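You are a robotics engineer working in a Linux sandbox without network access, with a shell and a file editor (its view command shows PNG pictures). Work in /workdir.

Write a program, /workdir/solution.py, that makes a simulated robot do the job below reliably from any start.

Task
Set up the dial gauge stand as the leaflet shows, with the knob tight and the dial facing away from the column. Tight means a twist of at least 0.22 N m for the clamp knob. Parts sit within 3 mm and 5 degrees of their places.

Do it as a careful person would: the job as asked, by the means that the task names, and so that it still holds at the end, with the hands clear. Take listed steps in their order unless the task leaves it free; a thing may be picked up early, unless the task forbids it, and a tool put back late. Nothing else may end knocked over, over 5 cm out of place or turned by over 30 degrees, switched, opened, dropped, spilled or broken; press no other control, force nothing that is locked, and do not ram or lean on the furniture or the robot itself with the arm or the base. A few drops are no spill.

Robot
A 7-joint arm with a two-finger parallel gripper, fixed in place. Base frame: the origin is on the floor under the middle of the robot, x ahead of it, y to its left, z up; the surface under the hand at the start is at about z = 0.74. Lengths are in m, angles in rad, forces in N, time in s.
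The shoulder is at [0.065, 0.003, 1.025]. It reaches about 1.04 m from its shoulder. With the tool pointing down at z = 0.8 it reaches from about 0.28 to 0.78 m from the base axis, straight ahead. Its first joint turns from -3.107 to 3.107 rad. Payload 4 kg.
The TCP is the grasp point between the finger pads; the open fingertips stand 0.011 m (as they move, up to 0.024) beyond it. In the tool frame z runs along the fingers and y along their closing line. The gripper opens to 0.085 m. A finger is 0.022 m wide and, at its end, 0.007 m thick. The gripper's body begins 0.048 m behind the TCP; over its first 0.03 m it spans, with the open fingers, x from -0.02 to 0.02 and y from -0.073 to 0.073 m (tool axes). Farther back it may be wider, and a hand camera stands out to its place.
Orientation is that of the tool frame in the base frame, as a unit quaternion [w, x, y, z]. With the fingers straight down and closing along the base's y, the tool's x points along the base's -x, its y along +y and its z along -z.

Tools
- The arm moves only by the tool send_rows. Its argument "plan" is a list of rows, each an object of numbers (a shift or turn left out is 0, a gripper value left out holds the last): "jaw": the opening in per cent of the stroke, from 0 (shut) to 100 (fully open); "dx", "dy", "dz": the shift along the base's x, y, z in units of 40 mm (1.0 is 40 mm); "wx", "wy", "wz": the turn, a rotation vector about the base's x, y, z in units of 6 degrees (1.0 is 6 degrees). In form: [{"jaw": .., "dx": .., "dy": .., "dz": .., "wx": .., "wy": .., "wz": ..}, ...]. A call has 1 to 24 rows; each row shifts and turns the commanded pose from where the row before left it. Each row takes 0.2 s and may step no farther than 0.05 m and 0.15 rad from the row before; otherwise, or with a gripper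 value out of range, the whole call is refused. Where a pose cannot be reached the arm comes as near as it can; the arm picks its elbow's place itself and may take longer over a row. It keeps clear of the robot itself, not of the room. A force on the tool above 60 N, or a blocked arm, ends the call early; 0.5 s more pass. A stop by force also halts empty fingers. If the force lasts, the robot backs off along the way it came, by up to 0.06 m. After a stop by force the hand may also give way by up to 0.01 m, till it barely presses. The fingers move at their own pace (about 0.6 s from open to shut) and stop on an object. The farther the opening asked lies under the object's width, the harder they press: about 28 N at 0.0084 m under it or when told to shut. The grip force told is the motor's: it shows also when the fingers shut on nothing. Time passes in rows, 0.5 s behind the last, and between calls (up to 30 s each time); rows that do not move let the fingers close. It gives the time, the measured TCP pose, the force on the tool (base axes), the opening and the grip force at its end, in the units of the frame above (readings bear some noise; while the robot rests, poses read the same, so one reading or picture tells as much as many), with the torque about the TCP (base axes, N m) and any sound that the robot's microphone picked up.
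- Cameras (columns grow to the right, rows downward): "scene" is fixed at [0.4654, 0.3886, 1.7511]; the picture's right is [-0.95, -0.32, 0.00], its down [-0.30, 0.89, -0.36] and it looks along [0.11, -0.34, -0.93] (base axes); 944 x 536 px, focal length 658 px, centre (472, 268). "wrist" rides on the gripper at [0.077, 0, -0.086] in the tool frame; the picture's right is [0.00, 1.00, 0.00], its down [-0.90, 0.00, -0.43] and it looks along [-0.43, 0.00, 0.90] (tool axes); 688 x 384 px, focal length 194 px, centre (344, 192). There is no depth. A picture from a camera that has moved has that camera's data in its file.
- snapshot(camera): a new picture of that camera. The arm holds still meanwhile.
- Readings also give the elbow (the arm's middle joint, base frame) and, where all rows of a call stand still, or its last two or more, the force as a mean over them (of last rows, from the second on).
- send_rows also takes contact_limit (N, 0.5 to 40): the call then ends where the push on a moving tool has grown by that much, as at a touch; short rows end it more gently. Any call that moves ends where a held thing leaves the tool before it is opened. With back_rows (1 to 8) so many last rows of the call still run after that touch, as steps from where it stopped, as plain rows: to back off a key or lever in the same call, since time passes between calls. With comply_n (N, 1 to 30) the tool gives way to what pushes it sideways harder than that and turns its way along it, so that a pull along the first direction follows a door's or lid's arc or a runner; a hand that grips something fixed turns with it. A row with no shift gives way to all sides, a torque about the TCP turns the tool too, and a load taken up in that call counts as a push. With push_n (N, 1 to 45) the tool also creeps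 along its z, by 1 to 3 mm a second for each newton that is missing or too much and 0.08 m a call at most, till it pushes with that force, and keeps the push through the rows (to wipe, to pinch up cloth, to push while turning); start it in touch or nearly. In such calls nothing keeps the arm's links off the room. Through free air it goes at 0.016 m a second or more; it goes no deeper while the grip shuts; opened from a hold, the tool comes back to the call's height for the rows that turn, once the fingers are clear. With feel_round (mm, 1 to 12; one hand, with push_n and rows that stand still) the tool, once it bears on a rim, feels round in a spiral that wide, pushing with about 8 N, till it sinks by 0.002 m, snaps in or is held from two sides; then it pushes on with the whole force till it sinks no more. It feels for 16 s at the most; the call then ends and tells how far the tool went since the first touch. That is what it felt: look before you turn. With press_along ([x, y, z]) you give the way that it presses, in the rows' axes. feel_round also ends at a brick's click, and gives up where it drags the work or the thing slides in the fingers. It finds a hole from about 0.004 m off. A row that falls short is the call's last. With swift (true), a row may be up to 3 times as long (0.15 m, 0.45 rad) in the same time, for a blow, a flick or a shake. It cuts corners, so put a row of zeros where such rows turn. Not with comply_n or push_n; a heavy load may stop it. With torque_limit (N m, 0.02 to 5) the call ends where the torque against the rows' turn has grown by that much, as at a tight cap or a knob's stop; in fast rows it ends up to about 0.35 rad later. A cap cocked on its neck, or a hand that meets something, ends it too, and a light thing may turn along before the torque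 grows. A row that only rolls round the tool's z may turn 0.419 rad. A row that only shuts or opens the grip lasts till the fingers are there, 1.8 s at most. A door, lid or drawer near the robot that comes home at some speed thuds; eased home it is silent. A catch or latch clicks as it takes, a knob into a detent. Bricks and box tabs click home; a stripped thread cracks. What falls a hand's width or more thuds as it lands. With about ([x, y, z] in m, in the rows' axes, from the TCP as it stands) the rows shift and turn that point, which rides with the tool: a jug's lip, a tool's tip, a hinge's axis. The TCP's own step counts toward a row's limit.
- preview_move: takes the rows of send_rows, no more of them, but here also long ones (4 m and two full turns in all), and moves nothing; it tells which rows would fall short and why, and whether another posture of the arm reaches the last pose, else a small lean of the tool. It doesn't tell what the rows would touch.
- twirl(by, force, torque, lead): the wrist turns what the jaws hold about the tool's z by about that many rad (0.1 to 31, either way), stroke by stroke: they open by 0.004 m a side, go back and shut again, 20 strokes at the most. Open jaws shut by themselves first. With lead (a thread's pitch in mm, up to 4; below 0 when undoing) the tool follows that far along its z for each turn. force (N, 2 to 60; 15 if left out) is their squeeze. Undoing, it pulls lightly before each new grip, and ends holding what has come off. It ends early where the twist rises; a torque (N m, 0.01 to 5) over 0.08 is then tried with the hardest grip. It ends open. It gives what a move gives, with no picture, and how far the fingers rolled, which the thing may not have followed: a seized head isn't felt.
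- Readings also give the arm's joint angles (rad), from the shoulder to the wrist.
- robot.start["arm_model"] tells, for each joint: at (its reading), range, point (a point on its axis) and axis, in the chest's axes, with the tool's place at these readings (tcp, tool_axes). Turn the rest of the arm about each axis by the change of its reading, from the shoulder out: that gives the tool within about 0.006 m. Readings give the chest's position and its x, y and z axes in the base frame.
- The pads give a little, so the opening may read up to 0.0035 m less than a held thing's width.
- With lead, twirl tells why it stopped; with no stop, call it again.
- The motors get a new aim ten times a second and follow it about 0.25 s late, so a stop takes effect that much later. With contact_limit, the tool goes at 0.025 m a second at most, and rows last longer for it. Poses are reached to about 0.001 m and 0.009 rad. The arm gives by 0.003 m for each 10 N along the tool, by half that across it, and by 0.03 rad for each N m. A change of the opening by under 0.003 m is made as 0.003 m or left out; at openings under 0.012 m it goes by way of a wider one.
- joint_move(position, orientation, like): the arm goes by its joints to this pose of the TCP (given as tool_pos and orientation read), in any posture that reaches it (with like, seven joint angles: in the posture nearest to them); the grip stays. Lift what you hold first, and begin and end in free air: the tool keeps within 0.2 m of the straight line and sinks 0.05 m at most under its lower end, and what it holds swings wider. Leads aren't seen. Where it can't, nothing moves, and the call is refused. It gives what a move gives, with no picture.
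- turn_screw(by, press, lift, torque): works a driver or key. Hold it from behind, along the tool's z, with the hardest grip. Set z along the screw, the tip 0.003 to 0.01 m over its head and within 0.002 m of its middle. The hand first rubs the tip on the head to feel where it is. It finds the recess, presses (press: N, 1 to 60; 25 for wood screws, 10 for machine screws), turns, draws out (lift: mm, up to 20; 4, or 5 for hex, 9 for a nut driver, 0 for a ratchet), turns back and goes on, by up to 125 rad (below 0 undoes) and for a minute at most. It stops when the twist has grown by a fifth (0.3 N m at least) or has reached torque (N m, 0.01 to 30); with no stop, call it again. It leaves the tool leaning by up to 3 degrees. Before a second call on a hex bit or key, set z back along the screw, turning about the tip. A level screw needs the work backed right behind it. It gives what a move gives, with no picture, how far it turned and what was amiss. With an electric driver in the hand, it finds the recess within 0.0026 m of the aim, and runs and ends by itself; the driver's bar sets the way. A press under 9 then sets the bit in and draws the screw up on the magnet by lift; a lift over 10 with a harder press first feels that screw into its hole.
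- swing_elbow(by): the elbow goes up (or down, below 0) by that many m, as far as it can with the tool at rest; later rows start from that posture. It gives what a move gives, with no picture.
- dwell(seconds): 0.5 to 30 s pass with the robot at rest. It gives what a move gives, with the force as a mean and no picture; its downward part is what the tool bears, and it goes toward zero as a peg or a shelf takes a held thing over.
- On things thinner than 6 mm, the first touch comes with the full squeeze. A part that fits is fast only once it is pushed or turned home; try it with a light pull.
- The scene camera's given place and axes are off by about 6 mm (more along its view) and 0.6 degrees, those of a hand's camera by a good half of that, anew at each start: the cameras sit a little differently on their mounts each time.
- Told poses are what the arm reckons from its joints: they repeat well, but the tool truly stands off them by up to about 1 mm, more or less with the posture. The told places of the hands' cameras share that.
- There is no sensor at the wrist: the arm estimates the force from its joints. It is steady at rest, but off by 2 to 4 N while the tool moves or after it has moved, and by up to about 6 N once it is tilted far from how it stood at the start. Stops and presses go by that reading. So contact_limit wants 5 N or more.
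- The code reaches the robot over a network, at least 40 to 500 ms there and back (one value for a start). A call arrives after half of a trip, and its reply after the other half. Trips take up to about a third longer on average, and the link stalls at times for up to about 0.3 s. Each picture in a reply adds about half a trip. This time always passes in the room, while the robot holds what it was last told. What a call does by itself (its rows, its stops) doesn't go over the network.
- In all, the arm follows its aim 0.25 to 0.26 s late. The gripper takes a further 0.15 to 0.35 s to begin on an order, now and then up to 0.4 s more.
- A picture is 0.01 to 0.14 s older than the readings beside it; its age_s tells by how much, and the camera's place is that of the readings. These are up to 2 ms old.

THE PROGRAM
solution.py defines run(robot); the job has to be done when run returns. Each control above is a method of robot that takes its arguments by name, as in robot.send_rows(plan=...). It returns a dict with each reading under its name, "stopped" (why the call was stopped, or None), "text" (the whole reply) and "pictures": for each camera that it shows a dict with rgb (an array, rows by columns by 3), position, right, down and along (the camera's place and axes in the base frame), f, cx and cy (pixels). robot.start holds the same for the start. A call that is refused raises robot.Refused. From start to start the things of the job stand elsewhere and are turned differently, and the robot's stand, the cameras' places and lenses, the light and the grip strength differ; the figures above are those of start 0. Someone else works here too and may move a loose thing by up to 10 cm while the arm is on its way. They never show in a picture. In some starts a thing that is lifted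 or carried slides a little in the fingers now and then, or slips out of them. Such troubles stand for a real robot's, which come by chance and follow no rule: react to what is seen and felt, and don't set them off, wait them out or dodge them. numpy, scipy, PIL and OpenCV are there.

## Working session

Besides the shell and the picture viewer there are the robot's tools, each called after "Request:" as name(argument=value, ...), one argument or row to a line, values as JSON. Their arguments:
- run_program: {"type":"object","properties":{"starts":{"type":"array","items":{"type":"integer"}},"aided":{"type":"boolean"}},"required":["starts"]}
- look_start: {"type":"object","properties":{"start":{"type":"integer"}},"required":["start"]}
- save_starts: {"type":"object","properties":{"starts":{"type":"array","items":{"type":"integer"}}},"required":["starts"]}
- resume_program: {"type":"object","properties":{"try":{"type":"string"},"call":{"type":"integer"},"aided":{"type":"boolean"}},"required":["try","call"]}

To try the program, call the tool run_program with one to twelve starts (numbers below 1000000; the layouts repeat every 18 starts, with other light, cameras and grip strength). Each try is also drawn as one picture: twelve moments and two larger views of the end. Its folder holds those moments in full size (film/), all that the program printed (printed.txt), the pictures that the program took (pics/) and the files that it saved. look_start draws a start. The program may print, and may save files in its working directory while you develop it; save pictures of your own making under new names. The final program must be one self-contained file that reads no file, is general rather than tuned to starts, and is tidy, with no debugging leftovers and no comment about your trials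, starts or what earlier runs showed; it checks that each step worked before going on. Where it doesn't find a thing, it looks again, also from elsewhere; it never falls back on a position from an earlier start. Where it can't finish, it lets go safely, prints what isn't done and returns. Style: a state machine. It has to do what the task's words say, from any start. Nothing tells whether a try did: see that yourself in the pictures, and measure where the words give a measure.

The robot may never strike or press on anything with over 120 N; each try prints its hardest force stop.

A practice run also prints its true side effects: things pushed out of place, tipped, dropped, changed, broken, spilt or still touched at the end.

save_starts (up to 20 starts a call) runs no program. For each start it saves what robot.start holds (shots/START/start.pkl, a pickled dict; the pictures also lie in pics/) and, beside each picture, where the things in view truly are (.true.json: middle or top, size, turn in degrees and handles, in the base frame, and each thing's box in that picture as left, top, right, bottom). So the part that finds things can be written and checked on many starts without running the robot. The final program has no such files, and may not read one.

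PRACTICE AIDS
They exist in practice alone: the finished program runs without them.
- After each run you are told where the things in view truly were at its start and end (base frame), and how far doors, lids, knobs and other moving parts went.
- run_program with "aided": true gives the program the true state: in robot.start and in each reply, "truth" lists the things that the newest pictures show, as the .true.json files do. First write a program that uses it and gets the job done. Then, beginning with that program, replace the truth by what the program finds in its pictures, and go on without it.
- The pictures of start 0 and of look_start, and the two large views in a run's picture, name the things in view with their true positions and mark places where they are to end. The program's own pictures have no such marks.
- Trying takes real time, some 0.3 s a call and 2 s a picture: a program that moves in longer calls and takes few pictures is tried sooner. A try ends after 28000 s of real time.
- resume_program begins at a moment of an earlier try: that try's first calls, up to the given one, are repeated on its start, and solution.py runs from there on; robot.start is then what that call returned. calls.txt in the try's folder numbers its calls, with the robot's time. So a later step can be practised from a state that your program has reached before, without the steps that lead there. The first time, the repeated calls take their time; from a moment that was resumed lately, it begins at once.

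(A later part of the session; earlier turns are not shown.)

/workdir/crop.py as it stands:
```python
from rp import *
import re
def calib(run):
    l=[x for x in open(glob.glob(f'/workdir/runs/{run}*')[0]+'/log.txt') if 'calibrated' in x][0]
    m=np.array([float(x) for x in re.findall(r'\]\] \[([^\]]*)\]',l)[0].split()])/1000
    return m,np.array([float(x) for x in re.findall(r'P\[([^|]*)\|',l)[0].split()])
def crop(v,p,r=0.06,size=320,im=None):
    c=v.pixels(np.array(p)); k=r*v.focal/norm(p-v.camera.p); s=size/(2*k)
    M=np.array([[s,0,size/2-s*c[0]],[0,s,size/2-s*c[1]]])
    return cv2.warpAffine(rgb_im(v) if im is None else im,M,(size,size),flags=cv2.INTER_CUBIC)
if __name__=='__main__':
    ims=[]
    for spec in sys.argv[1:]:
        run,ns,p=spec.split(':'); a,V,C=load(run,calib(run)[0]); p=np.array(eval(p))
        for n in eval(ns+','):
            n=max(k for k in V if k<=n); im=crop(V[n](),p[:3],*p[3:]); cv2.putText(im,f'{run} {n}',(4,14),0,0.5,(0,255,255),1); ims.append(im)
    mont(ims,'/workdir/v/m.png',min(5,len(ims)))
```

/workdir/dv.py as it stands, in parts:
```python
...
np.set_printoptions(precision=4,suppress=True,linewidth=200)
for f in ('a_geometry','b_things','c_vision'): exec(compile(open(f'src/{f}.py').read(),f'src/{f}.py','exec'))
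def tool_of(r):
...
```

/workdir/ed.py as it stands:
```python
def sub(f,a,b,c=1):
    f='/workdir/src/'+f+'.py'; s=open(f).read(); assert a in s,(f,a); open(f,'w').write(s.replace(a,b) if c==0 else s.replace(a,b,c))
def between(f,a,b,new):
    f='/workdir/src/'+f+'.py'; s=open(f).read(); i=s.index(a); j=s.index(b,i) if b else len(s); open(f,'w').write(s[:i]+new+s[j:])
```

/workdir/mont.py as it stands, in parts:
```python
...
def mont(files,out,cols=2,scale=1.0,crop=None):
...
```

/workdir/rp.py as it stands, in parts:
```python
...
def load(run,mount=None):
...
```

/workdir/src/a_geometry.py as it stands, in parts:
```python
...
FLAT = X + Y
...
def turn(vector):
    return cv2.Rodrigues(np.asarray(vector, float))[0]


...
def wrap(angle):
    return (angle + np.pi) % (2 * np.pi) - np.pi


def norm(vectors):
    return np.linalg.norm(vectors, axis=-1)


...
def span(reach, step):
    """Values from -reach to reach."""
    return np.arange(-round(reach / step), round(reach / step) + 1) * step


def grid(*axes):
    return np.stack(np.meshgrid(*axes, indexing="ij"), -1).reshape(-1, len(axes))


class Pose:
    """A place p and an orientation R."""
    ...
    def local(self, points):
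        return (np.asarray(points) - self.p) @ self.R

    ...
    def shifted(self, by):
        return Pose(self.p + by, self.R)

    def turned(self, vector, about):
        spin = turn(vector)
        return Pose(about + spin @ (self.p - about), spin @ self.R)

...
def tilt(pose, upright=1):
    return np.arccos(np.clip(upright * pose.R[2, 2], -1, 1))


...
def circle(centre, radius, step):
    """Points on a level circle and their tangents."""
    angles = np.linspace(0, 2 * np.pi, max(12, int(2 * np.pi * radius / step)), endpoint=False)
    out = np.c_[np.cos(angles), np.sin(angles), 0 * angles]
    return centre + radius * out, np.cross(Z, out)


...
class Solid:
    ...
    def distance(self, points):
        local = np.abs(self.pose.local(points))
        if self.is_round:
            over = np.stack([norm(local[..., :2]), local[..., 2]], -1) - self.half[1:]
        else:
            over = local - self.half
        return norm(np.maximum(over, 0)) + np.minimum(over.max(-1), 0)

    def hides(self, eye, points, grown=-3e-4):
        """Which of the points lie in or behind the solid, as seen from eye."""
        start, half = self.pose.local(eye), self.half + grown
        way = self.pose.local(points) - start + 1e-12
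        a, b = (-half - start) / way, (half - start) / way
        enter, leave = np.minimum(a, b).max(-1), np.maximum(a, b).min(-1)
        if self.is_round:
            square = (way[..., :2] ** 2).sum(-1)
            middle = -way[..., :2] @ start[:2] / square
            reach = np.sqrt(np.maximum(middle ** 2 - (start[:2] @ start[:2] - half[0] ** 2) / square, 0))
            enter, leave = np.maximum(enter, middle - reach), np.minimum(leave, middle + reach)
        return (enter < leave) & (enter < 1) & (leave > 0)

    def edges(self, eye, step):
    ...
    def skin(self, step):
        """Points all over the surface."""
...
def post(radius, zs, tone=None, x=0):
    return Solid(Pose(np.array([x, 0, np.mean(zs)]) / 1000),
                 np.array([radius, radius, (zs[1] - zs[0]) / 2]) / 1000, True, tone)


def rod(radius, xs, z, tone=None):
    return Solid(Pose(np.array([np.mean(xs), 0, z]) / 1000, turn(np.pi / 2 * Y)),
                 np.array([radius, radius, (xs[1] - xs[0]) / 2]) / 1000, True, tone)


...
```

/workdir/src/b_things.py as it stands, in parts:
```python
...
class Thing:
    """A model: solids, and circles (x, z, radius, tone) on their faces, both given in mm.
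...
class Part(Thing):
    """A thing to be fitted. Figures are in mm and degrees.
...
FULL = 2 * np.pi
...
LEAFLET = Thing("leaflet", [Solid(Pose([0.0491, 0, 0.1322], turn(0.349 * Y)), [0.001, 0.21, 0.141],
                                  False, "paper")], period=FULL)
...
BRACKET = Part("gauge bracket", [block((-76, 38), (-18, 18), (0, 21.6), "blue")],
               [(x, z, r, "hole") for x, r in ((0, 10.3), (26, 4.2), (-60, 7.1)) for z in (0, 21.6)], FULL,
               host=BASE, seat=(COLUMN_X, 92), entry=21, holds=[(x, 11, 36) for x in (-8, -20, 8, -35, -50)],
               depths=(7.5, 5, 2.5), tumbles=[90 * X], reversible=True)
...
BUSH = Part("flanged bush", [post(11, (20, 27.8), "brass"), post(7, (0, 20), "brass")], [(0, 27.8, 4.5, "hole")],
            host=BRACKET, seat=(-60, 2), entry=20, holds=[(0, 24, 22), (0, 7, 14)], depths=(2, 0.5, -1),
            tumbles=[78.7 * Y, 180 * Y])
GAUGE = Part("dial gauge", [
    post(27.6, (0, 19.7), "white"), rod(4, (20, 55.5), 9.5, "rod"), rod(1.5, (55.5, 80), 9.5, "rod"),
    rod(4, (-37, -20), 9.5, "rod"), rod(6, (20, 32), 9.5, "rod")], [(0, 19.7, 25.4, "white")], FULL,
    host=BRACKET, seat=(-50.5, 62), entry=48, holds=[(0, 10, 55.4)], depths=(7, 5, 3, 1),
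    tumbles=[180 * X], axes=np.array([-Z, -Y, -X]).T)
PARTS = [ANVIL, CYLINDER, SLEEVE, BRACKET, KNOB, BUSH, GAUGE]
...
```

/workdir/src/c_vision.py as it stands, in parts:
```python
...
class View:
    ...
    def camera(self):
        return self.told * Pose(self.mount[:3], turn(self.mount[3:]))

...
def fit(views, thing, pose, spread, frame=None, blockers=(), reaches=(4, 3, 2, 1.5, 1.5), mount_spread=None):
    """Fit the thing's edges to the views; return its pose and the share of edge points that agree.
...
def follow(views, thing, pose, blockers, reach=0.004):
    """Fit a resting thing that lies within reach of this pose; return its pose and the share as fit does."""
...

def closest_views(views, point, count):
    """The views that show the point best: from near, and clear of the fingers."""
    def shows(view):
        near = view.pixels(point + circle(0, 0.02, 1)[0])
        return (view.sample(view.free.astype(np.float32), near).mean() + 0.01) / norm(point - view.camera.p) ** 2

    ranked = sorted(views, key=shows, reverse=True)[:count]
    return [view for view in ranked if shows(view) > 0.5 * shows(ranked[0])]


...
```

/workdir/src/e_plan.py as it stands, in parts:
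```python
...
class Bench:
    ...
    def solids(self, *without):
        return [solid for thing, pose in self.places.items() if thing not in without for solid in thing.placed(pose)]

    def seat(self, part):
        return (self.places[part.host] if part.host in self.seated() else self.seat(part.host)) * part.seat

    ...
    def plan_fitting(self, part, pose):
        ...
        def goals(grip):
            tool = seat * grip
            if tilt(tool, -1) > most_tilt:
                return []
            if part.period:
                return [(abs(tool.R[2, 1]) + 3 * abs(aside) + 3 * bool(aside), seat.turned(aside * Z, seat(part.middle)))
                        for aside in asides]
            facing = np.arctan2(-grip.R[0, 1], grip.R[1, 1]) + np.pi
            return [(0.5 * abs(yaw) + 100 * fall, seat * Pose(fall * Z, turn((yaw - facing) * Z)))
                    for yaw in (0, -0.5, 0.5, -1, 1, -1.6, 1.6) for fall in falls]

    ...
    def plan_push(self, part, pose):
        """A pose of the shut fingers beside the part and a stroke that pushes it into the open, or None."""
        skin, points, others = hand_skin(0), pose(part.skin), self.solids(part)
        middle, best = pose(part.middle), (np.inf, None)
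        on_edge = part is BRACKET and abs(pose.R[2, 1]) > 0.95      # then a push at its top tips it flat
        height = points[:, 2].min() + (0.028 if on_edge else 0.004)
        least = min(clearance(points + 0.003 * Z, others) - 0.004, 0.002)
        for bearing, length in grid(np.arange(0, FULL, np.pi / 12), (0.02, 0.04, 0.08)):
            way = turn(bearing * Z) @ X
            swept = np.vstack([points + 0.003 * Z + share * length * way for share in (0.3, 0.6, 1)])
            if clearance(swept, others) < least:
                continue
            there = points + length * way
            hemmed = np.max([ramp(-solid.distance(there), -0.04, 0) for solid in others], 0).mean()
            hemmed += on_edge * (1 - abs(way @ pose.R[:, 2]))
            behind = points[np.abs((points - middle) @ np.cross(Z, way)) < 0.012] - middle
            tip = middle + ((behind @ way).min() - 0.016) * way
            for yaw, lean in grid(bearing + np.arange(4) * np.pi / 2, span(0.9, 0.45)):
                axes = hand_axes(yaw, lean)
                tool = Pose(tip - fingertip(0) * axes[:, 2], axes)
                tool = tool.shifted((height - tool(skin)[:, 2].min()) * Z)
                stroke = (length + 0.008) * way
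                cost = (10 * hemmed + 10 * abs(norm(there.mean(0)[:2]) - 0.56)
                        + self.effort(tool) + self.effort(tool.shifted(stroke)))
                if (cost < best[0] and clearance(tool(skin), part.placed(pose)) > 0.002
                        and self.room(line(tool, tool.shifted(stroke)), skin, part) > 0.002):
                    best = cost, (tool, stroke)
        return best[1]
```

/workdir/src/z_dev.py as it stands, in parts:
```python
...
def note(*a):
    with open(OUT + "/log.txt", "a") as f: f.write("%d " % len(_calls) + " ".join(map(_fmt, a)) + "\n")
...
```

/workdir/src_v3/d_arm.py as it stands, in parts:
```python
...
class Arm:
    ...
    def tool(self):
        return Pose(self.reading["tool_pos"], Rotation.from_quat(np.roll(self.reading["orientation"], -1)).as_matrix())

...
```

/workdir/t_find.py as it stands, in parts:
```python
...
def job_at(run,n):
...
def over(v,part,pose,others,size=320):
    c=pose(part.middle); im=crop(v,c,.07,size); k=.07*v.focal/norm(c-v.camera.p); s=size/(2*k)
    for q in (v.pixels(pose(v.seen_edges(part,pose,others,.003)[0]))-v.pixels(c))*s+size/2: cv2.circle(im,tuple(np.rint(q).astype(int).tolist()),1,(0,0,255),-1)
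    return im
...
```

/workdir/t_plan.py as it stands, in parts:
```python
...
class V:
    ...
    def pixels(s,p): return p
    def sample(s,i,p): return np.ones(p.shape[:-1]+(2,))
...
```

View /workdir/v/m.png

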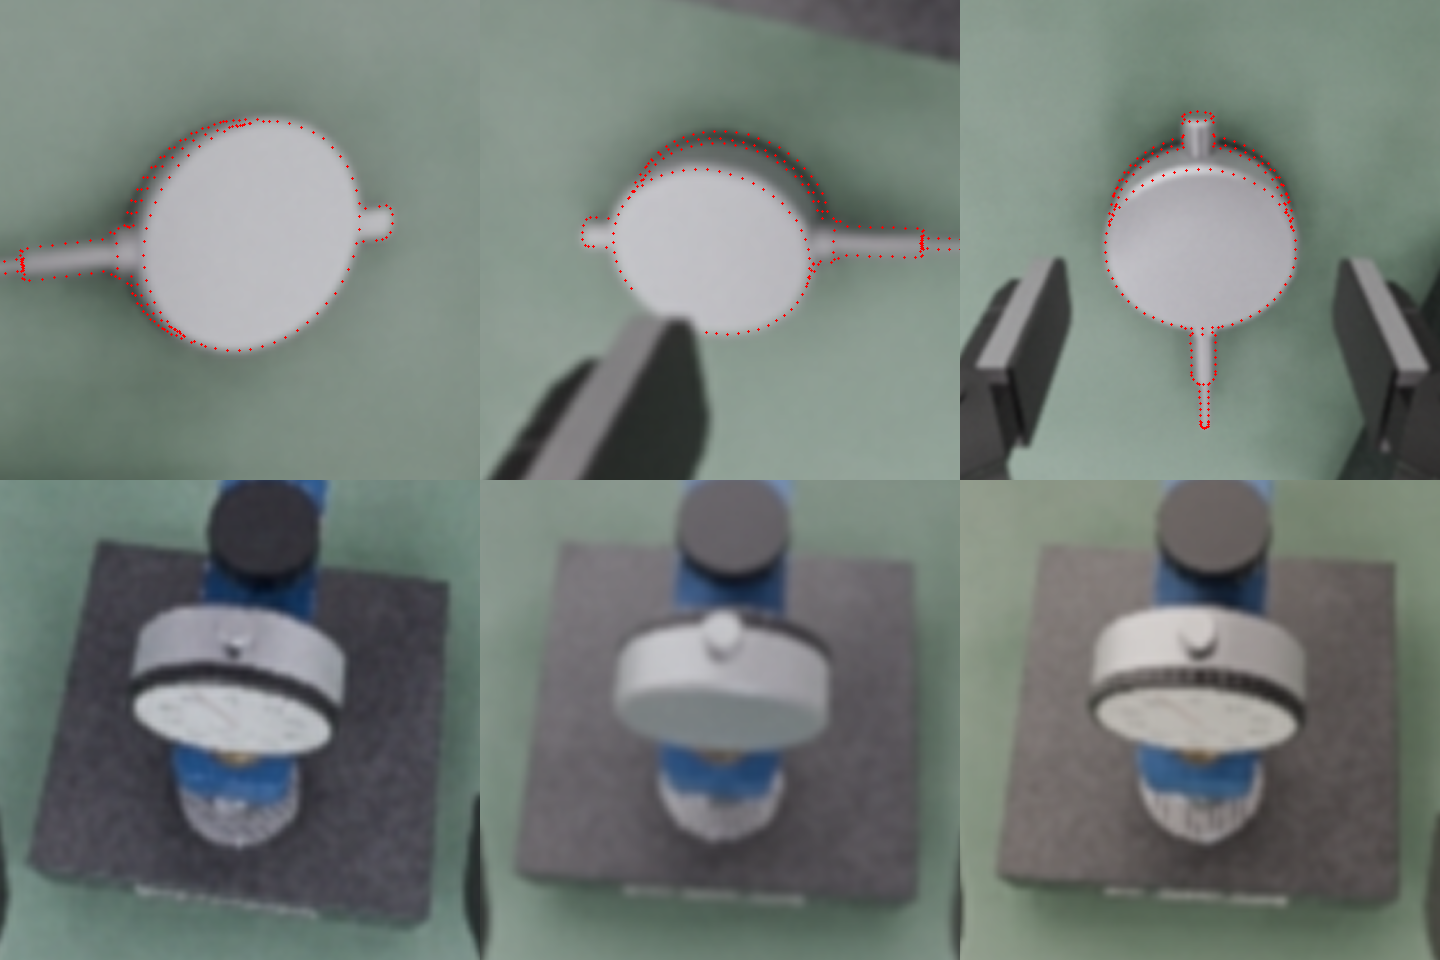

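```bash
cd /workdir && cat > /tmp/g2.py <<'EOF'
import sys; sys.path.insert(0,'/workdir')
from t_find import *
G=Thing('g',[post(26.7,(0,15),'steel'),post(27.6,(15,19.7),'black')]+GAUGE.solids[1:],[(0,19.7,25.4,'white')],FULL); G.middle=GAUGE.middle
def bezel(v,pose):
    rings=np.array([circle(0.0197*Z,1,0.15)[0]*[r,r,1] for r in (0.021,0.0258,0.0265,0.0272)])
    px=v.pixels(pose(rings)); free=v.sample(v.free.astype(np.float32),px).min(0)>.5
    b=v.sample(v.image,px).mean(-1)[:,free]
    return np.median(b[1:].min(0)/b[0]), np.median(b[2]/b[0]), np.median(b[2])/np.median(b[0])
for d in sorted(glob.glob('runs/02[01]*')+glob.glob('runs/016*')):
    run=d[5:]; s,C=pickle.load(open(d+'/rec.pkl','rb')); a,V,_=load(run,calib(run)[0]); lev=calib(run)[1][2]
    L=open(d+'/log.txt').read().splitlines(); part=None
    for l in L:
        w=l.split()
        if w[1:2]==['STATE']: part=w[-1]
        if part=='gauge' and w[1] in('hover','grasped'):
            n=int(w[0]); t=[t for t in C[n-1][2].get('truth',[]) if t['name']=='dial gauge']
            if not t or abs(t[0]['tilt']-90)>2: continue
            t=t[0]; p=Pose([*t['centre'][:2],lev],turn(np.radians(t['yaw']-90)*Z))*Pose([-.0215,0,0]); v=V[n](); o=[]
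            for g in (GAUGE,G):
                q,sh=follow([v],g,p,[]); o.append('%.2f %s'%(sh,(p.local(q.p)*1000).round(1)[:2]))
            print(run,n,w[1][:5],*o,np.round(bezel(v,q),2))
EOF
python /tmp/g2.py
```

```text
016_start18 155 hover 0.91 [ 0.3 -1.1] 0.91 [ 0.3 -1.1] [0.36 0.38 0.38]
016_start18 159 grasp 0.81 [ 0.3 -0.8] 0.81 [ 0.3 -0.8] [0.28 0.28 0.29]
016_start20 243 hover 0.70 [ 0.6 -1.3] 0.82 [ 0.5 -1.1] [0.42 0.44 0.44]
016_start20 259 hover 0.60 [ 2.5 -0.7] 0.69 [ 2.3 -0.7] [0.34 0.36 0.35]
016_start20 263 grasp 0.64 [3.3 0.5] 0.68 [2.5 0.3] [0.55 0.65 0.65]
016_start20 278 hover 0.62 [ 1.8 -0.1] 0.70 [ 1.7 -0.1] [0.37 0.37 0.37]
016_start20 282 grasp 0.63 [2.7 0.2] 0.70 [2.4 0.1] [0.53 0.6  0.6 ]
016_start21 229 hover 0.72 [-0.1 -0.1] 0.82 [-0.2 -0.1] [0.34 0.35 0.34]
016_start21 233 grasp 0.73 [ 0.2 -0.1] 0.76 [ 0.1 -0.1] [0.44 0.44 0.43]
016_start22 169 hover 0.86 [0.3 0.3] 0.89 [0.3 0.3] [0.21 0.21 0.19]
016_start22 173 grasp 0.81 [ 0.2 -0.3] 0.77 [ 0.2 -0.2] [0.35 0.35 0.41]
016_start22 185 hover 0.60 [2.  0.1] 0.68 [2.1 0.1] [0.5 0.5 0.5]
016_start22 189 grasp 0.61 [ 1.8 -0.1] 0.76 [ 1.7 -0.1] [0.7  0.7  0.71]
016_start24 153 hover 0.85 [1.6 0.7] 0.77 [1.6 0.7] [0.17 0.18 0.18]
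016_start24 157 grasp 0.73 [1.7 0.2] 0.74 [1.5 0.2] [0.23 0.23 0.24]
016_start24 169 hover 0.70 [1.5 1. ] 0.73 [1.4 1.1] [0.54 0.61 0.62]
016_start24 173 grasp 0.74 [1.6 0.9] 0.76 [1.5 0.9] [0.58 0.58 0.56]
016_start25 172 hover 0.75 [1.2 0. ] 0.83 [ 1.2 -0. ] [0.24 0.24 0.25]
016_start25 176 grasp 0.72 [ 1.8 -0.4] 0.75 [ 1.7 -0.4] [0.27 0.27 0.24]
016_start26 171 hover 0.69 [1.6 1.3] 0.80 [1.6 1.2] [0.22 0.22 0.22]
016_start26 175 grasp 0.70 [1.9 1.7] 0.74 [1.8 1.7] [0.26 0.29 0.28]
016_start27 206 hover 0.69 [ 2.  -0.4] 0.76 [ 1.9 -0.4] [0.53 0.56 0.57]
016_start27 210 grasp 0.68 [ 2.4 -0.3] 0.77 [ 2.  -0.4] [0.59 0.7  0.69]
020_start32 255 hover 0.69 [ 0.6 -0.1] 0.81 [ 0.5 -0.2] [0.38 0.38 0.38]
020_start32 259 grasp 0.73 [ 1.3 -0.4] 0.77 [ 1.1 -0.4] [0.39 0.39 0.36]
020_start35 226 hover 0.76 [ 1.7 -0.6] 0.82 [ 1.6 -0.7] [0.37 0.38 0.37]
020_start35 230 grasp 0.77 [ 1.5 -0.9] 0.78 [ 1.4 -0.9] [0.44 0.49 0.49]
020_start35 252 hover 0.62 [ 0.7 -0.1] 0.59 [ 0.7 -0.1] [0.36 0.36 0.32]
020_start35 256 grasp 0.52 [ 1.  -0.2] 0.48 [ 1.  -0.1] [0.5 0.5 0.4]
021_start36 194 hover 0.85 [-0.6 -0.7] 0.85 [-0.6 -0.7] [0.28 0.29 0.29]
021_start36 198 grasp 0.82 [-0.6 -1. ] 0.82 [-0.6 -1. ] [0.24 0.25 0.25]
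021_start36 214 hover 0.62 [ 0.2 -1.4] 0.74 [ 0.1 -1.4] [0.65 0.73 0.74]
021_start36 218 grasp 0.67 [ 1.3 -1.9] 0.63 [ 0.3 -0.8] [0.83 0.87 0.82]
021_start36 265 hover 0.91 [-0.5 -0.6] 0.91 [-0.5 -0.6] [0.34 0.35 0.36]
021_start36 269 grasp 0.87 [-0.5 -0.5] 0.87 [-0.5 -0.5] [0.28 0.28 0.27]
021_start37 249 hover 0.64 [ 1.5 -0.5] 0.71 [ 1.5 -0.5] [0.42 0.45 0.46]
021_start37 253 grasp 0.67 [ 1.6 -0.2] 0.73 [ 1.5 -0.2] [0.55 0.6  0.59]
021_start37 274 hover 0.54 [ 2.5 -1.2] 0.63 [ 1.3 -0.9] [0.35 0.4  0.42]
021_start37 278 grasp 0.63 [ 3.3 -0.6] 0.63 [ 3.1 -0.5] [0.6  0.71 0.68]
021_start39 189 hover 0.67 [-0.6 -0.5] 0.77 [-0.7 -0.5] [0.42 0.42 0.43]
021_start39 193 grasp 0.72 [-0.4 -0.5] 0.74 [-0.4 -0.5] [0.5  0.5  0.51]
021_start39 244 hover 0.25 [1.5 1.1] 0.24 [1.4 1. ] [1.13 1.16 1.67]
021_start39 248 grasp 0.31 [ 0.9 -1. ] 0.30 [ 0.8 -0.8] [1.07 1.07 1.24]
021_start39 260 hover 0.18 [0.1 1.1] 0.18 [0.1 1.1] [1.01 1.02 1.02]
021_start39 264 grasp 0.15 [-0.6  3.3] 0.14 [-0.6  3.4] [1.03 1.04 1.02]
021_start40 174 hover 0.77 [ 0.2 -0.8] 0.75 [ 0.1 -0.8] [0.41 0.41 0.37]
021_start40 178 grasp 0.66 [ 0. -1.] 0.63 [ 0. -1.] [0.44 0.45 0.39]
021_start40 190 hover 0.53 [ 4.4 -0.3] 0.62 [ 3.4 -0.4] [0.6  0.65 0.65]
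021_start40 194 grasp 0.60 [ 3.2 -0.4] 0.66 [ 3.3 -0.4] [0.79 0.82 0.81]
021_start40 215 hover 0.07 [-1.8 -1.9] 0.07 [-1.8 -2.1] [1.   1.01 1.04]
021_start40 219 grasp 0.07 [-2.5  2.1] 0.08 [-2.5  2.7] [1.   1.   1.03]
021_start40 231 hover 0.11 [1.  5.3] 0.09 [-1.9  6.3] [1.   1.   1.01]
021_start40 235 grasp 0.10 [-5.2 -1. ] 0.10 [-5.  1.] [1.   1.   1.01]
021_start41 244 hover 0.45 [ 1.2 -0.5] 0.48 [ 1.2 -0.5] [0.42 0.48 0.47]
021_start41 248 grasp 0.45 [ 2.4 -0.3] 0.45 [ 1.4 -0.3] [0.46 0.55 0.55]
021_start44 280 hover 0.71 [0.9 1.1] 0.73 [0.4 0.7] [0.27 0.3  0.29]
021_start44 284 grasp 0.72 [1.  0.8] 0.70 [0.6 0.2] [0.31 0.36 0.34]
021_start45 272 hover 0.63 [ 1.5 -0.4] 0.76 [ 1.4 -0.3] [0.53 0.58 0.58]
021_start45 276 grasp 0.69 [ 2.3 -0.7] 0.83 [ 2.1 -0.7] [0.63 0.73 0.72]
021_start45 292 hover 0.18 [0.6 3.5] 0.15 [0.6 4. ] [1.02 1.03 1.08]
021_start45 302 hover 0.14 [3.5 4.5] 0.12 [3.6 4.5] [1.02 1.02 1.09]
021_start45 306 grasp 0.15 [0.6 3.8] 0.15 [0.4 3.7] [1.01 1.02 1.08]
021_start47 254 hover 0.68 [2.  0.7] 0.74 [2.  0.7] [0.52 0.54 0.53]
021_start47 258 grasp 0.68 [1.9 0.6] 0.72 [1.8 0.5] [0.59 0.69 0.7 ]
021_start47 281 hover 0.65 [ 3.6 -0.9] 0.65 [ 3.4 -0.7] [0.4  0.48 0.49]
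021_start47 285 grasp 0.58 [ 5.2 -1.2] 0.51 [ 3.8 -0.6] [0.94 0.96 0.97]
```

```bash
cd /workdir && cat > /tmp/e5.py <<'EOF'
import sys,re; sys.path.insert(0,'/workdir')
from ed import *
between('b_things','GAUGE = Part(','    host=BRACKET, seat=(-50.5','''GAUGE = Part("dial gauge", [
    post(26.7, (0, 15), "steel"), post(27.6, (15, 19.7), "black"), rod(4, (20, 55.5), 9.5, "rod"),
    rod(1.5, (55.5, 80), 9.5, "rod"), rod(4, (-37, -20), 9.5, "rod"), rod(6, (20, 32), 9.5, "rod")],
    [(0, 19.7, 25.4, "white")], FULL,
''')
sub('e_plan','seat.turned(aside * Z, seat(part.middle))','seat.turned(aside * Z, self.seat(BUSH).p)')
sub('e_plan','''tool = tool.shifted((height - tool(skin)[:, 2].min()) * Z)''','''tool = tool.shifted((height - tool(skin[skin[:, 2] > 0])[:, 2].min()) * Z)''')
sub('a_geometry','''    def hides(self, eye, points, grown=-3e-4):
        """Which of the points lie in or behind the solid, as seen from eye."""
''','''    def met(self, eye, points, grown=-3e-4):
        """At what share of the way from eye to each point the solid is met, infinite where it is missed."""
''')
sub('a_geometry','''        return (enter < leave) & (enter < 1) & (leave > 0)
''','''        return np.where((enter < leave) & (leave > 0), enter, np.inf)

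    def hides(self, eye, points, grown=-3e-4):
        return self.met(eye, points, grown) < 1
''')
sub('c_vision','''def closest_views(''','''class Clues:
    """What a view can tell of a thing in any pose: its edges' directions, and how far it sees unhindered."""

    def __init__(self, view, known):
        self.view = view
        log = np.log(view.image + 30)
        gx, gy = cv2.Sobel(log, -1, 1, 0), cv2.Sobel(log, -1, 0, 1)
        self.edges = np.dstack([(gy * gy - gx * gx).sum(2), -2 * (gx * gy).sum(2)])
        self.edges /= (gx * gx + gy * gy).sum(2)[..., None] + 0.6
        rays = (grid(*[np.arange(0.5, size, 2) for size in view.size]) - view.centre) / view.focal
        rays = view.camera(np.c_[rays, np.ones(len(rays))])
        depth = np.min([np.minimum(solid.met(view.camera.p, rays), 9) for solid in known], 0)
        depth = depth.reshape(view.size // 2).T.repeat(2, 0).repeat(2, 1)
        self.depth = (depth * view.free).astype(np.float32)

    def unhindered(self, local):
        """The pixels of points in the camera's frame, and which of them nothing known hides."""
        view = self.view
        pixels = view.centre + view.focal * local[..., :2] / np.maximum(local[..., 2:], 0.02)
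        return pixels, view.sample(self.depth, pixels, cv2.INTER_NEAREST) > np.abs(local[..., 2]) - 0.002


def search_askew(views, thing, known, level, centre, radius):
    """The merit and the pose of a thing that may lie in any way on anything: guesses are bred and culled."""
    rng, clues = np.random.default_rng(0), [Clues(view, known) for view in views]
    sides = Rotation.random(150, rng).apply(Z)
    outlines = np.array([rng.choice(np.hstack(thing.edges(thing.middle + 0.2 * side, 0.002)), 60) for side in sides])
    outlines[..., :3] -= thing.middle
    tone = "rod" if thing is GAUGE else thing.solids[0].tone

    def score(places, axes, blur):
        total = np.zeros(len(places))
        for clue in clues:
            view = clue.view
            middle, spin = view.camera.local(places), axes.transpose(0, 2, 1) @ view.camera.R
            outline = outlines[(np.einsum("nij,nj->ni", spin, -middle) @ sides.T).argmax(1)]
            points, tangents = middle[:, None] + outline[..., :3] @ spin, outline[..., 3:] @ spin
            pixels, seen = clue.unhindered(points)
            along = (tangents[..., :2] * points[..., 2:] - points[..., :2] * tangents[..., 2:]).view(complex)[..., 0]
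            edges = view.sample(cv2.GaussianBlur(clue.edges, (0, 0), blur), pixels).view(np.complex64)[..., 0]
            inner = view.sample(view.tones[tone], 0.85 * pixels + 0.15 * pixels.mean(1, keepdims=True))
            total += (seen * ((edges * along.conj() / (along + 1e-12)).real * (1 + blur) + inner - 1)).mean(1)
        return total

    spots = centre * FLAT + grid(span(radius, 0.005), span(radius, 0.005), level + np.arange(0.008, 0.14, 0.005))
    away = np.min([solid.distance(spots) for solid in known if solid.tone != "paper"] + [spots[:, 2] - level], 0)
    spots = spots[(away > 0.006) & (away < 0.7 * norm(thing.skin - thing.middle).max() + 0.005)]
    votes = np.zeros(len(spots))
    for clue in clues:
        pixels, seen = clue.unhindered(clue.view.camera.local(spots))
        likely = clue.view.sample(cv2.blur(clue.view.tones[tone], (9, 9)), pixels)
        votes += seen * (likely - 0.7)
    spots = spots[votes > 0.5 * votes.max()]
    if not len(spots):
        return 0.0, None
    places, axes = rng.choice(spots, 100000), Rotation.random(100000, rng).as_matrix()
    for blur, kept in ((3, 2000), (3, 1000), (2.5, 600), (2, 400), (1.5, 200), (1, 100), (1, 50), (0.7, 20)):
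        merits = np.concatenate([score(places[k:k + 5000], axes[k:k + 5000], blur) for k in range(0, len(places), 5000)])
        order = np.argsort(-merits)
        _, first = np.unique(np.rint(np.c_[places / 0.01, axes[:, :, 2] / 0.4, axes[:, :, 0] / 0.4 * bool(thing.period)][order]), axis=0, return_index=True)
        best = order[np.sort(first)[:kept]]
        note("round", blur, len(spots), merits[best[0]], places[best[0]] * 1000, axes[best[0]][:, 2])
        poses = [Pose(places[k], axes[k]) * Pose(-thing.middle) for k in best[:6]]
        parents = np.resize(best, 15000)
        shake = rng.normal(size=(15000, 6)) * blur * rng.random((15000, 1)) * (np.arange(15000) >= len(best))[:, None]
        places = places[parents] + 0.0015 * shake[:, :3]
        axes = Rotation.from_rotvec(0.08 * shake[:, 3:]).as_matrix() @ axes[parents]
        axes[-5000:] = axes[-5000:] @ Rotation.from_rotvec(np.outer(rng.random(5000), FULL * Z)).as_matrix()
    fits = [fit(views, thing, pose, [0.003] * 3 + [0.1] * 3, blockers=known, reaches=(3, 2, 1.5, 1.5))[::-1] for pose in poses]
    note("fits", [each[0] for each in fits])
    return max(fits, key=lambda entry: entry[0])


def closest_views(''')
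EOF
python /tmp/e5.py; cat > t_ask.py <<'EOF'
from t_find import *
import t_find,crop,rp
rp.note=lambda *a: print('   ',*map(_fmt,a)) if os.environ.get('V') else None
CASES={'a':('020*28',121,127,(0.692,-0.002,0.848)),'b':('020*32',265,290,(0.643,0.198,0.793)),'c':('021*41',254,270,(0.852,-0.006,0.776)),
'd':('021*42',120,136,(0.705,0.156,0.865)),'e':('021*46',175,186,(0.715,-0.044,0.791)),'f':('020*23',213,224,(0.717,0.16,0.791)),
'g':('021*41',112,118,(0.709,0.125,0.796)),'h':('021*37',215,222,(0.713,-0.05,0.755)),'i':('021*43',137,149,(0.659,0.241,0.758)),'j':('021*46',73,80,(0.681,0.036,0.79))}
ims=[]
for c in sys.argv[1]:
    run,a,b,truth=CASES[c]; j,V=job_at(run,a); views=[V[n]() for n in sorted(V) if a<=n<=b]; truth=np.array(truth); t=time.time()
    log=open(glob.glob(f'runs/{run}')[0]+'/log.txt' if 0 else glob.glob(f'runs/{run}*')[0]+'/log.txt').read()
    s,C=pickle.load(open(glob.glob(f'runs/{run}*')[0]+'/rec.pkl','rb'))
    T=[x for q in C if isinstance(q[2],dict) for x in q[2].get('truth',[]) if 'leaflet' in x['name']][0]
    j.places[LEAFLET]=Pose([*T['centre'][:2],j.bench.level],turn(wrap(2*np.radians(T['yaw']+90))/2*Z))*Pose([-.0965,0,0])
    m,p=search_askew(views,j.part,j.bench.solids(),j.bench.level,truth+[.02,.03,0],.12)
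    print(c,run,len(views),j.part.name,'%.2f'%m,((p(j.part.middle)-truth)*1000).round(),'tilt %.0f'%np.degrees(tilt(p)),'%.0fs'%(time.time()-t),flush=True)
    ims+=[over(v,j.part,p,j.bench.solids(),240) for v in (views*2)[:2]]
mont(ims,'/workdir/v/%s.png'%os.environ.get('O','m'),min(6,len(ims)))
EOF
V=1 timeout 550 python t_ask.py abc
```

```text
Traceback (most recent call last):
  File "/workdir/t_ask.py", line 14, in <module>
    m,p=search_askew(views,j.part,j.bench.solids(),j.bench.level,truth+[.02,.03,0],.12)
        ~~~~~~~~~~~~^^^^^^^^^^^^^^^^^^^^^^^^^^^^^^^^^^^^^^^^^^^^^^^^^^^^^^^^^^^^^^^^^^^
  File "src", line 698, in search_askew
  File "/workdir/t_ask.py", line 3, in <lambda>
    rp.note=lambda *a: print('   ',*map(_fmt,a)) if os.environ.get('V') else None
                                        ^^^^
NameError: name '_fmt' is not defined
```

View /workdir/v/m.png

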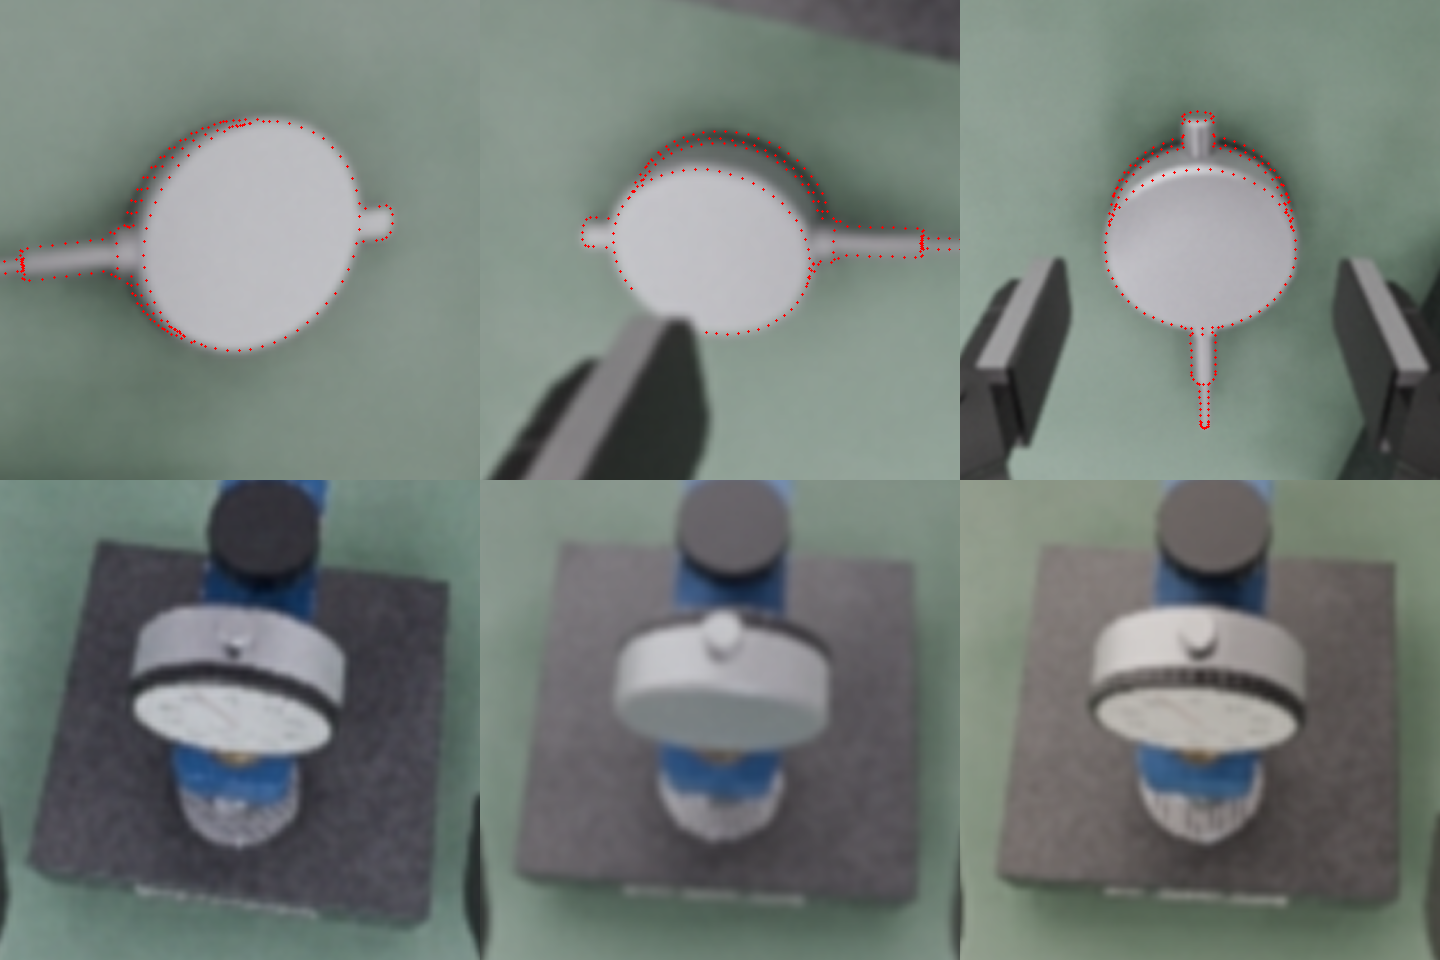

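```bash
cd /workdir && sed -i 's/map(_fmt,a)/map(rp._fmt,a)/' t_ask.py && export OMP_NUM_THREADS=1 OPENBLAS_NUM_THREADS=1 && (V=1 O=m2 timeout 550 python t_ask.py de > /tmp/r1.txt 2>&1 &) ; V=1 timeout 550 python t_ask.py abc; cat /tmp/r1.txt
```

```text
    round 3 1001 1.875 [692.   -2.  848.3] [ 0.39 -0.34 -0.86]
    round 3 1001 2.013 [691.86  -1.24 847.86] [ 0.43 -0.34 -0.84]
    round 2.5 1001 2.156 [692.22  -1.16 848.39] [ 0.43 -0.38 -0.82]
    round 2 1001 2.132 [692.82  -1.44 848.93] [ 0.43 -0.4  -0.81]
    round 1.5 1001 2.04 [692.82  -1.44 848.93] [ 0.43 -0.4  -0.81]
    round 1 1001 1.928 [692.46  -1.06 849.11] [ 0.43 -0.4  -0.81]
    round 1 1001 1.991 [692.3   -1.22 849.18] [ 0.43 -0.4  -0.81]
    round 0.7 1001 1.892 [691.66  -1.41 848.81] [-0.44  0.36  0.82]
    fits [0.7831 0.7884 0.4076 0.7884 0.4977 0.6344]
a 020*28 2 gauge bracket 0.79 [-0.  1.  1.] tilt 145 5s
    round 3 2603 4.271 [633.  178.  797.4] [0.07 0.21 0.97]
    round 3 2603 4.565 [636.34 173.25 796.35] [0.27 0.35 0.9 ]
    round 2.5 2603 5.036 [635.35 176.77 794.94] [0.06 0.2  0.98]
    round 2 2603 5.416 [636.2  176.07 797.58] [-0.13  0.27  0.95]
    round 1.5 2603 5.312 [635.53 175.91 795.3 ] [-0.02  0.28  0.96]
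    round 1 2603 4.911 [635.72 176.1  795.44] [-0.13  0.25  0.96]
    round 1 2603 5.072 [635.95 176.21 794.91] [-0.08  0.29  0.95]
    round 0.7 2603 4.673 [636.07 176.32 795.21] [-0.09  0.3   0.95]
    fits [0.6936 0.6938 0.6876 0.7678 0.6568 0.7281]
b 020*32 7 dial gauge 0.77 [ -7. -21.   3.] tilt 18 15s
    round 3 3570 3.893 [857.  -51.  792.9] [-0.99 -0.04 -0.15]
    round 3 3570 4.089 [855.91 -52.95 764.71] [0.9  0.13 0.41]
    round 2.5 3570 4.21 [852.11 -50.59 768.44] [-0.98 -0.   -0.21]
    round 2 3570 3.996 [845.29  13.54 773.22] [ 0.86  0.12 -0.49]
    round 1.5 3570 3.889 [843.92  14.6  777.72] [ 0.87 -0.02 -0.5 ]
    round 1 3570 3.709 [844.93  13.77 778.76] [ 0.31  0.1  -0.95]
    round 1 3570 3.788 [843.14  14.76 775.19] [ 0.88  0.02 -0.47]
    round 0.7 3570 3.485 [843.25  15.26 775.06] [ 0.89  0.01 -0.46]
    fits [0.6633 0.5352 0.6298 0.5608 0.4377 0.4005]
c 021*41 5 dial gauge 0.66 [-6. 21. -5.] tilt 122 10s
    round 3 760 3.659 [705.  156.  868.2] [-0.26  0.1   0.96]
    round 3 760 4.063 [705.11 153.77 868.09] [0.14 0.08 0.99]
    round 2.5 760 4.155 [704.57 155.54 870.78] [0.18 0.   0.98]
    round 2 760 4.3 [703.55 154.35 870.35] [0.07 0.09 0.99]
    round 1.5 760 4.711 [704.39 155.09 870.48] [-0.01  0.08  1.  ]
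    round 1 760 4.281 [704.29 155.04 870.47] [-0.02  0.09  1.  ]
    round 1 760 4.746 [704.2  155.18 869.91] [-0.    0.01  1.  ]
    round 0.7 760 4.5 [704.13 155.24 870.33] [-0.01 -0.02  1.  ]
    fits [0.7712 0.7966 0.7962 0.7829 0.7767 0.7901]
d 021*42 5 clamp knob 0.80 [-1. -1.  5.] tilt 1 11s
    round 3 286 1.957 [715.  -44.  797.1] [-0.09 -0.11  0.99]
    round 3 286 1.957 [715.  -44.  797.1] [-0.09 -0.11  0.99]
    round 2.5 286 2.067 [715.62 -43.34 796.07] [-0.18 -0.13  0.97]
    round 2 286 2.05 [716.97 -44.34 795.13] [-0.19 -0.14  0.97]
    round 1.5 286 2.026 [716.79 -43.2  790.36] [-0.2  -0.29  0.94]
    round 1 286 1.926 [716.81 -43.02 790.18] [-0.16 -0.31  0.94]
    round 1 286 1.972 [716.3  -44.67 795.5 ] [-0.19 -0.3   0.94]
    round 0.7 286 1.915 [716.96 -43.37 791.52] [-0.19 -0.31  0.93]
    fits [0.6662 0.6718 0.7068 0.7083 0.7024 0.7084]
e 021*46 4 clamp knob 0.71 [ 2. -0.  3.] tilt 9 8s
```

```bash
cd /workdir && export OMP_NUM_THREADS=1 OPENBLAS_NUM_THREADS=1 && cp v/m.png v/m1.png; O=m3 timeout 550 python t_ask.py fghij; python -c "
import cv2,numpy as np
I=[cv2.imread('v/%s.png'%n) for n in ('m1','m2','m3')]; w=max(i.shape[1] for i in I)
cv2.imwrite('v/m.png',np.vstack([np.pad(i,((0,0),(0,w-i.shape[1]),(0,0))) for i in I]))"
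```

```text
f 020*23 4 clamp knob 0.69 [ 0. -0. -4.] tilt 5 8s
g 021*41 2 height sleeve 0.76 [-1.  0.  2.] tilt 92 4s
h 021*37 2 flanged bush 0.83 [0. 5. 9.] tilt 22 4s
i 021*43 4 gauge bracket 0.70 [ 1.  0. -1.] tilt 90 9s
j 021*46 1 setting cylinder 0.93 [ 1. -0.  1.] tilt 178 2s
```

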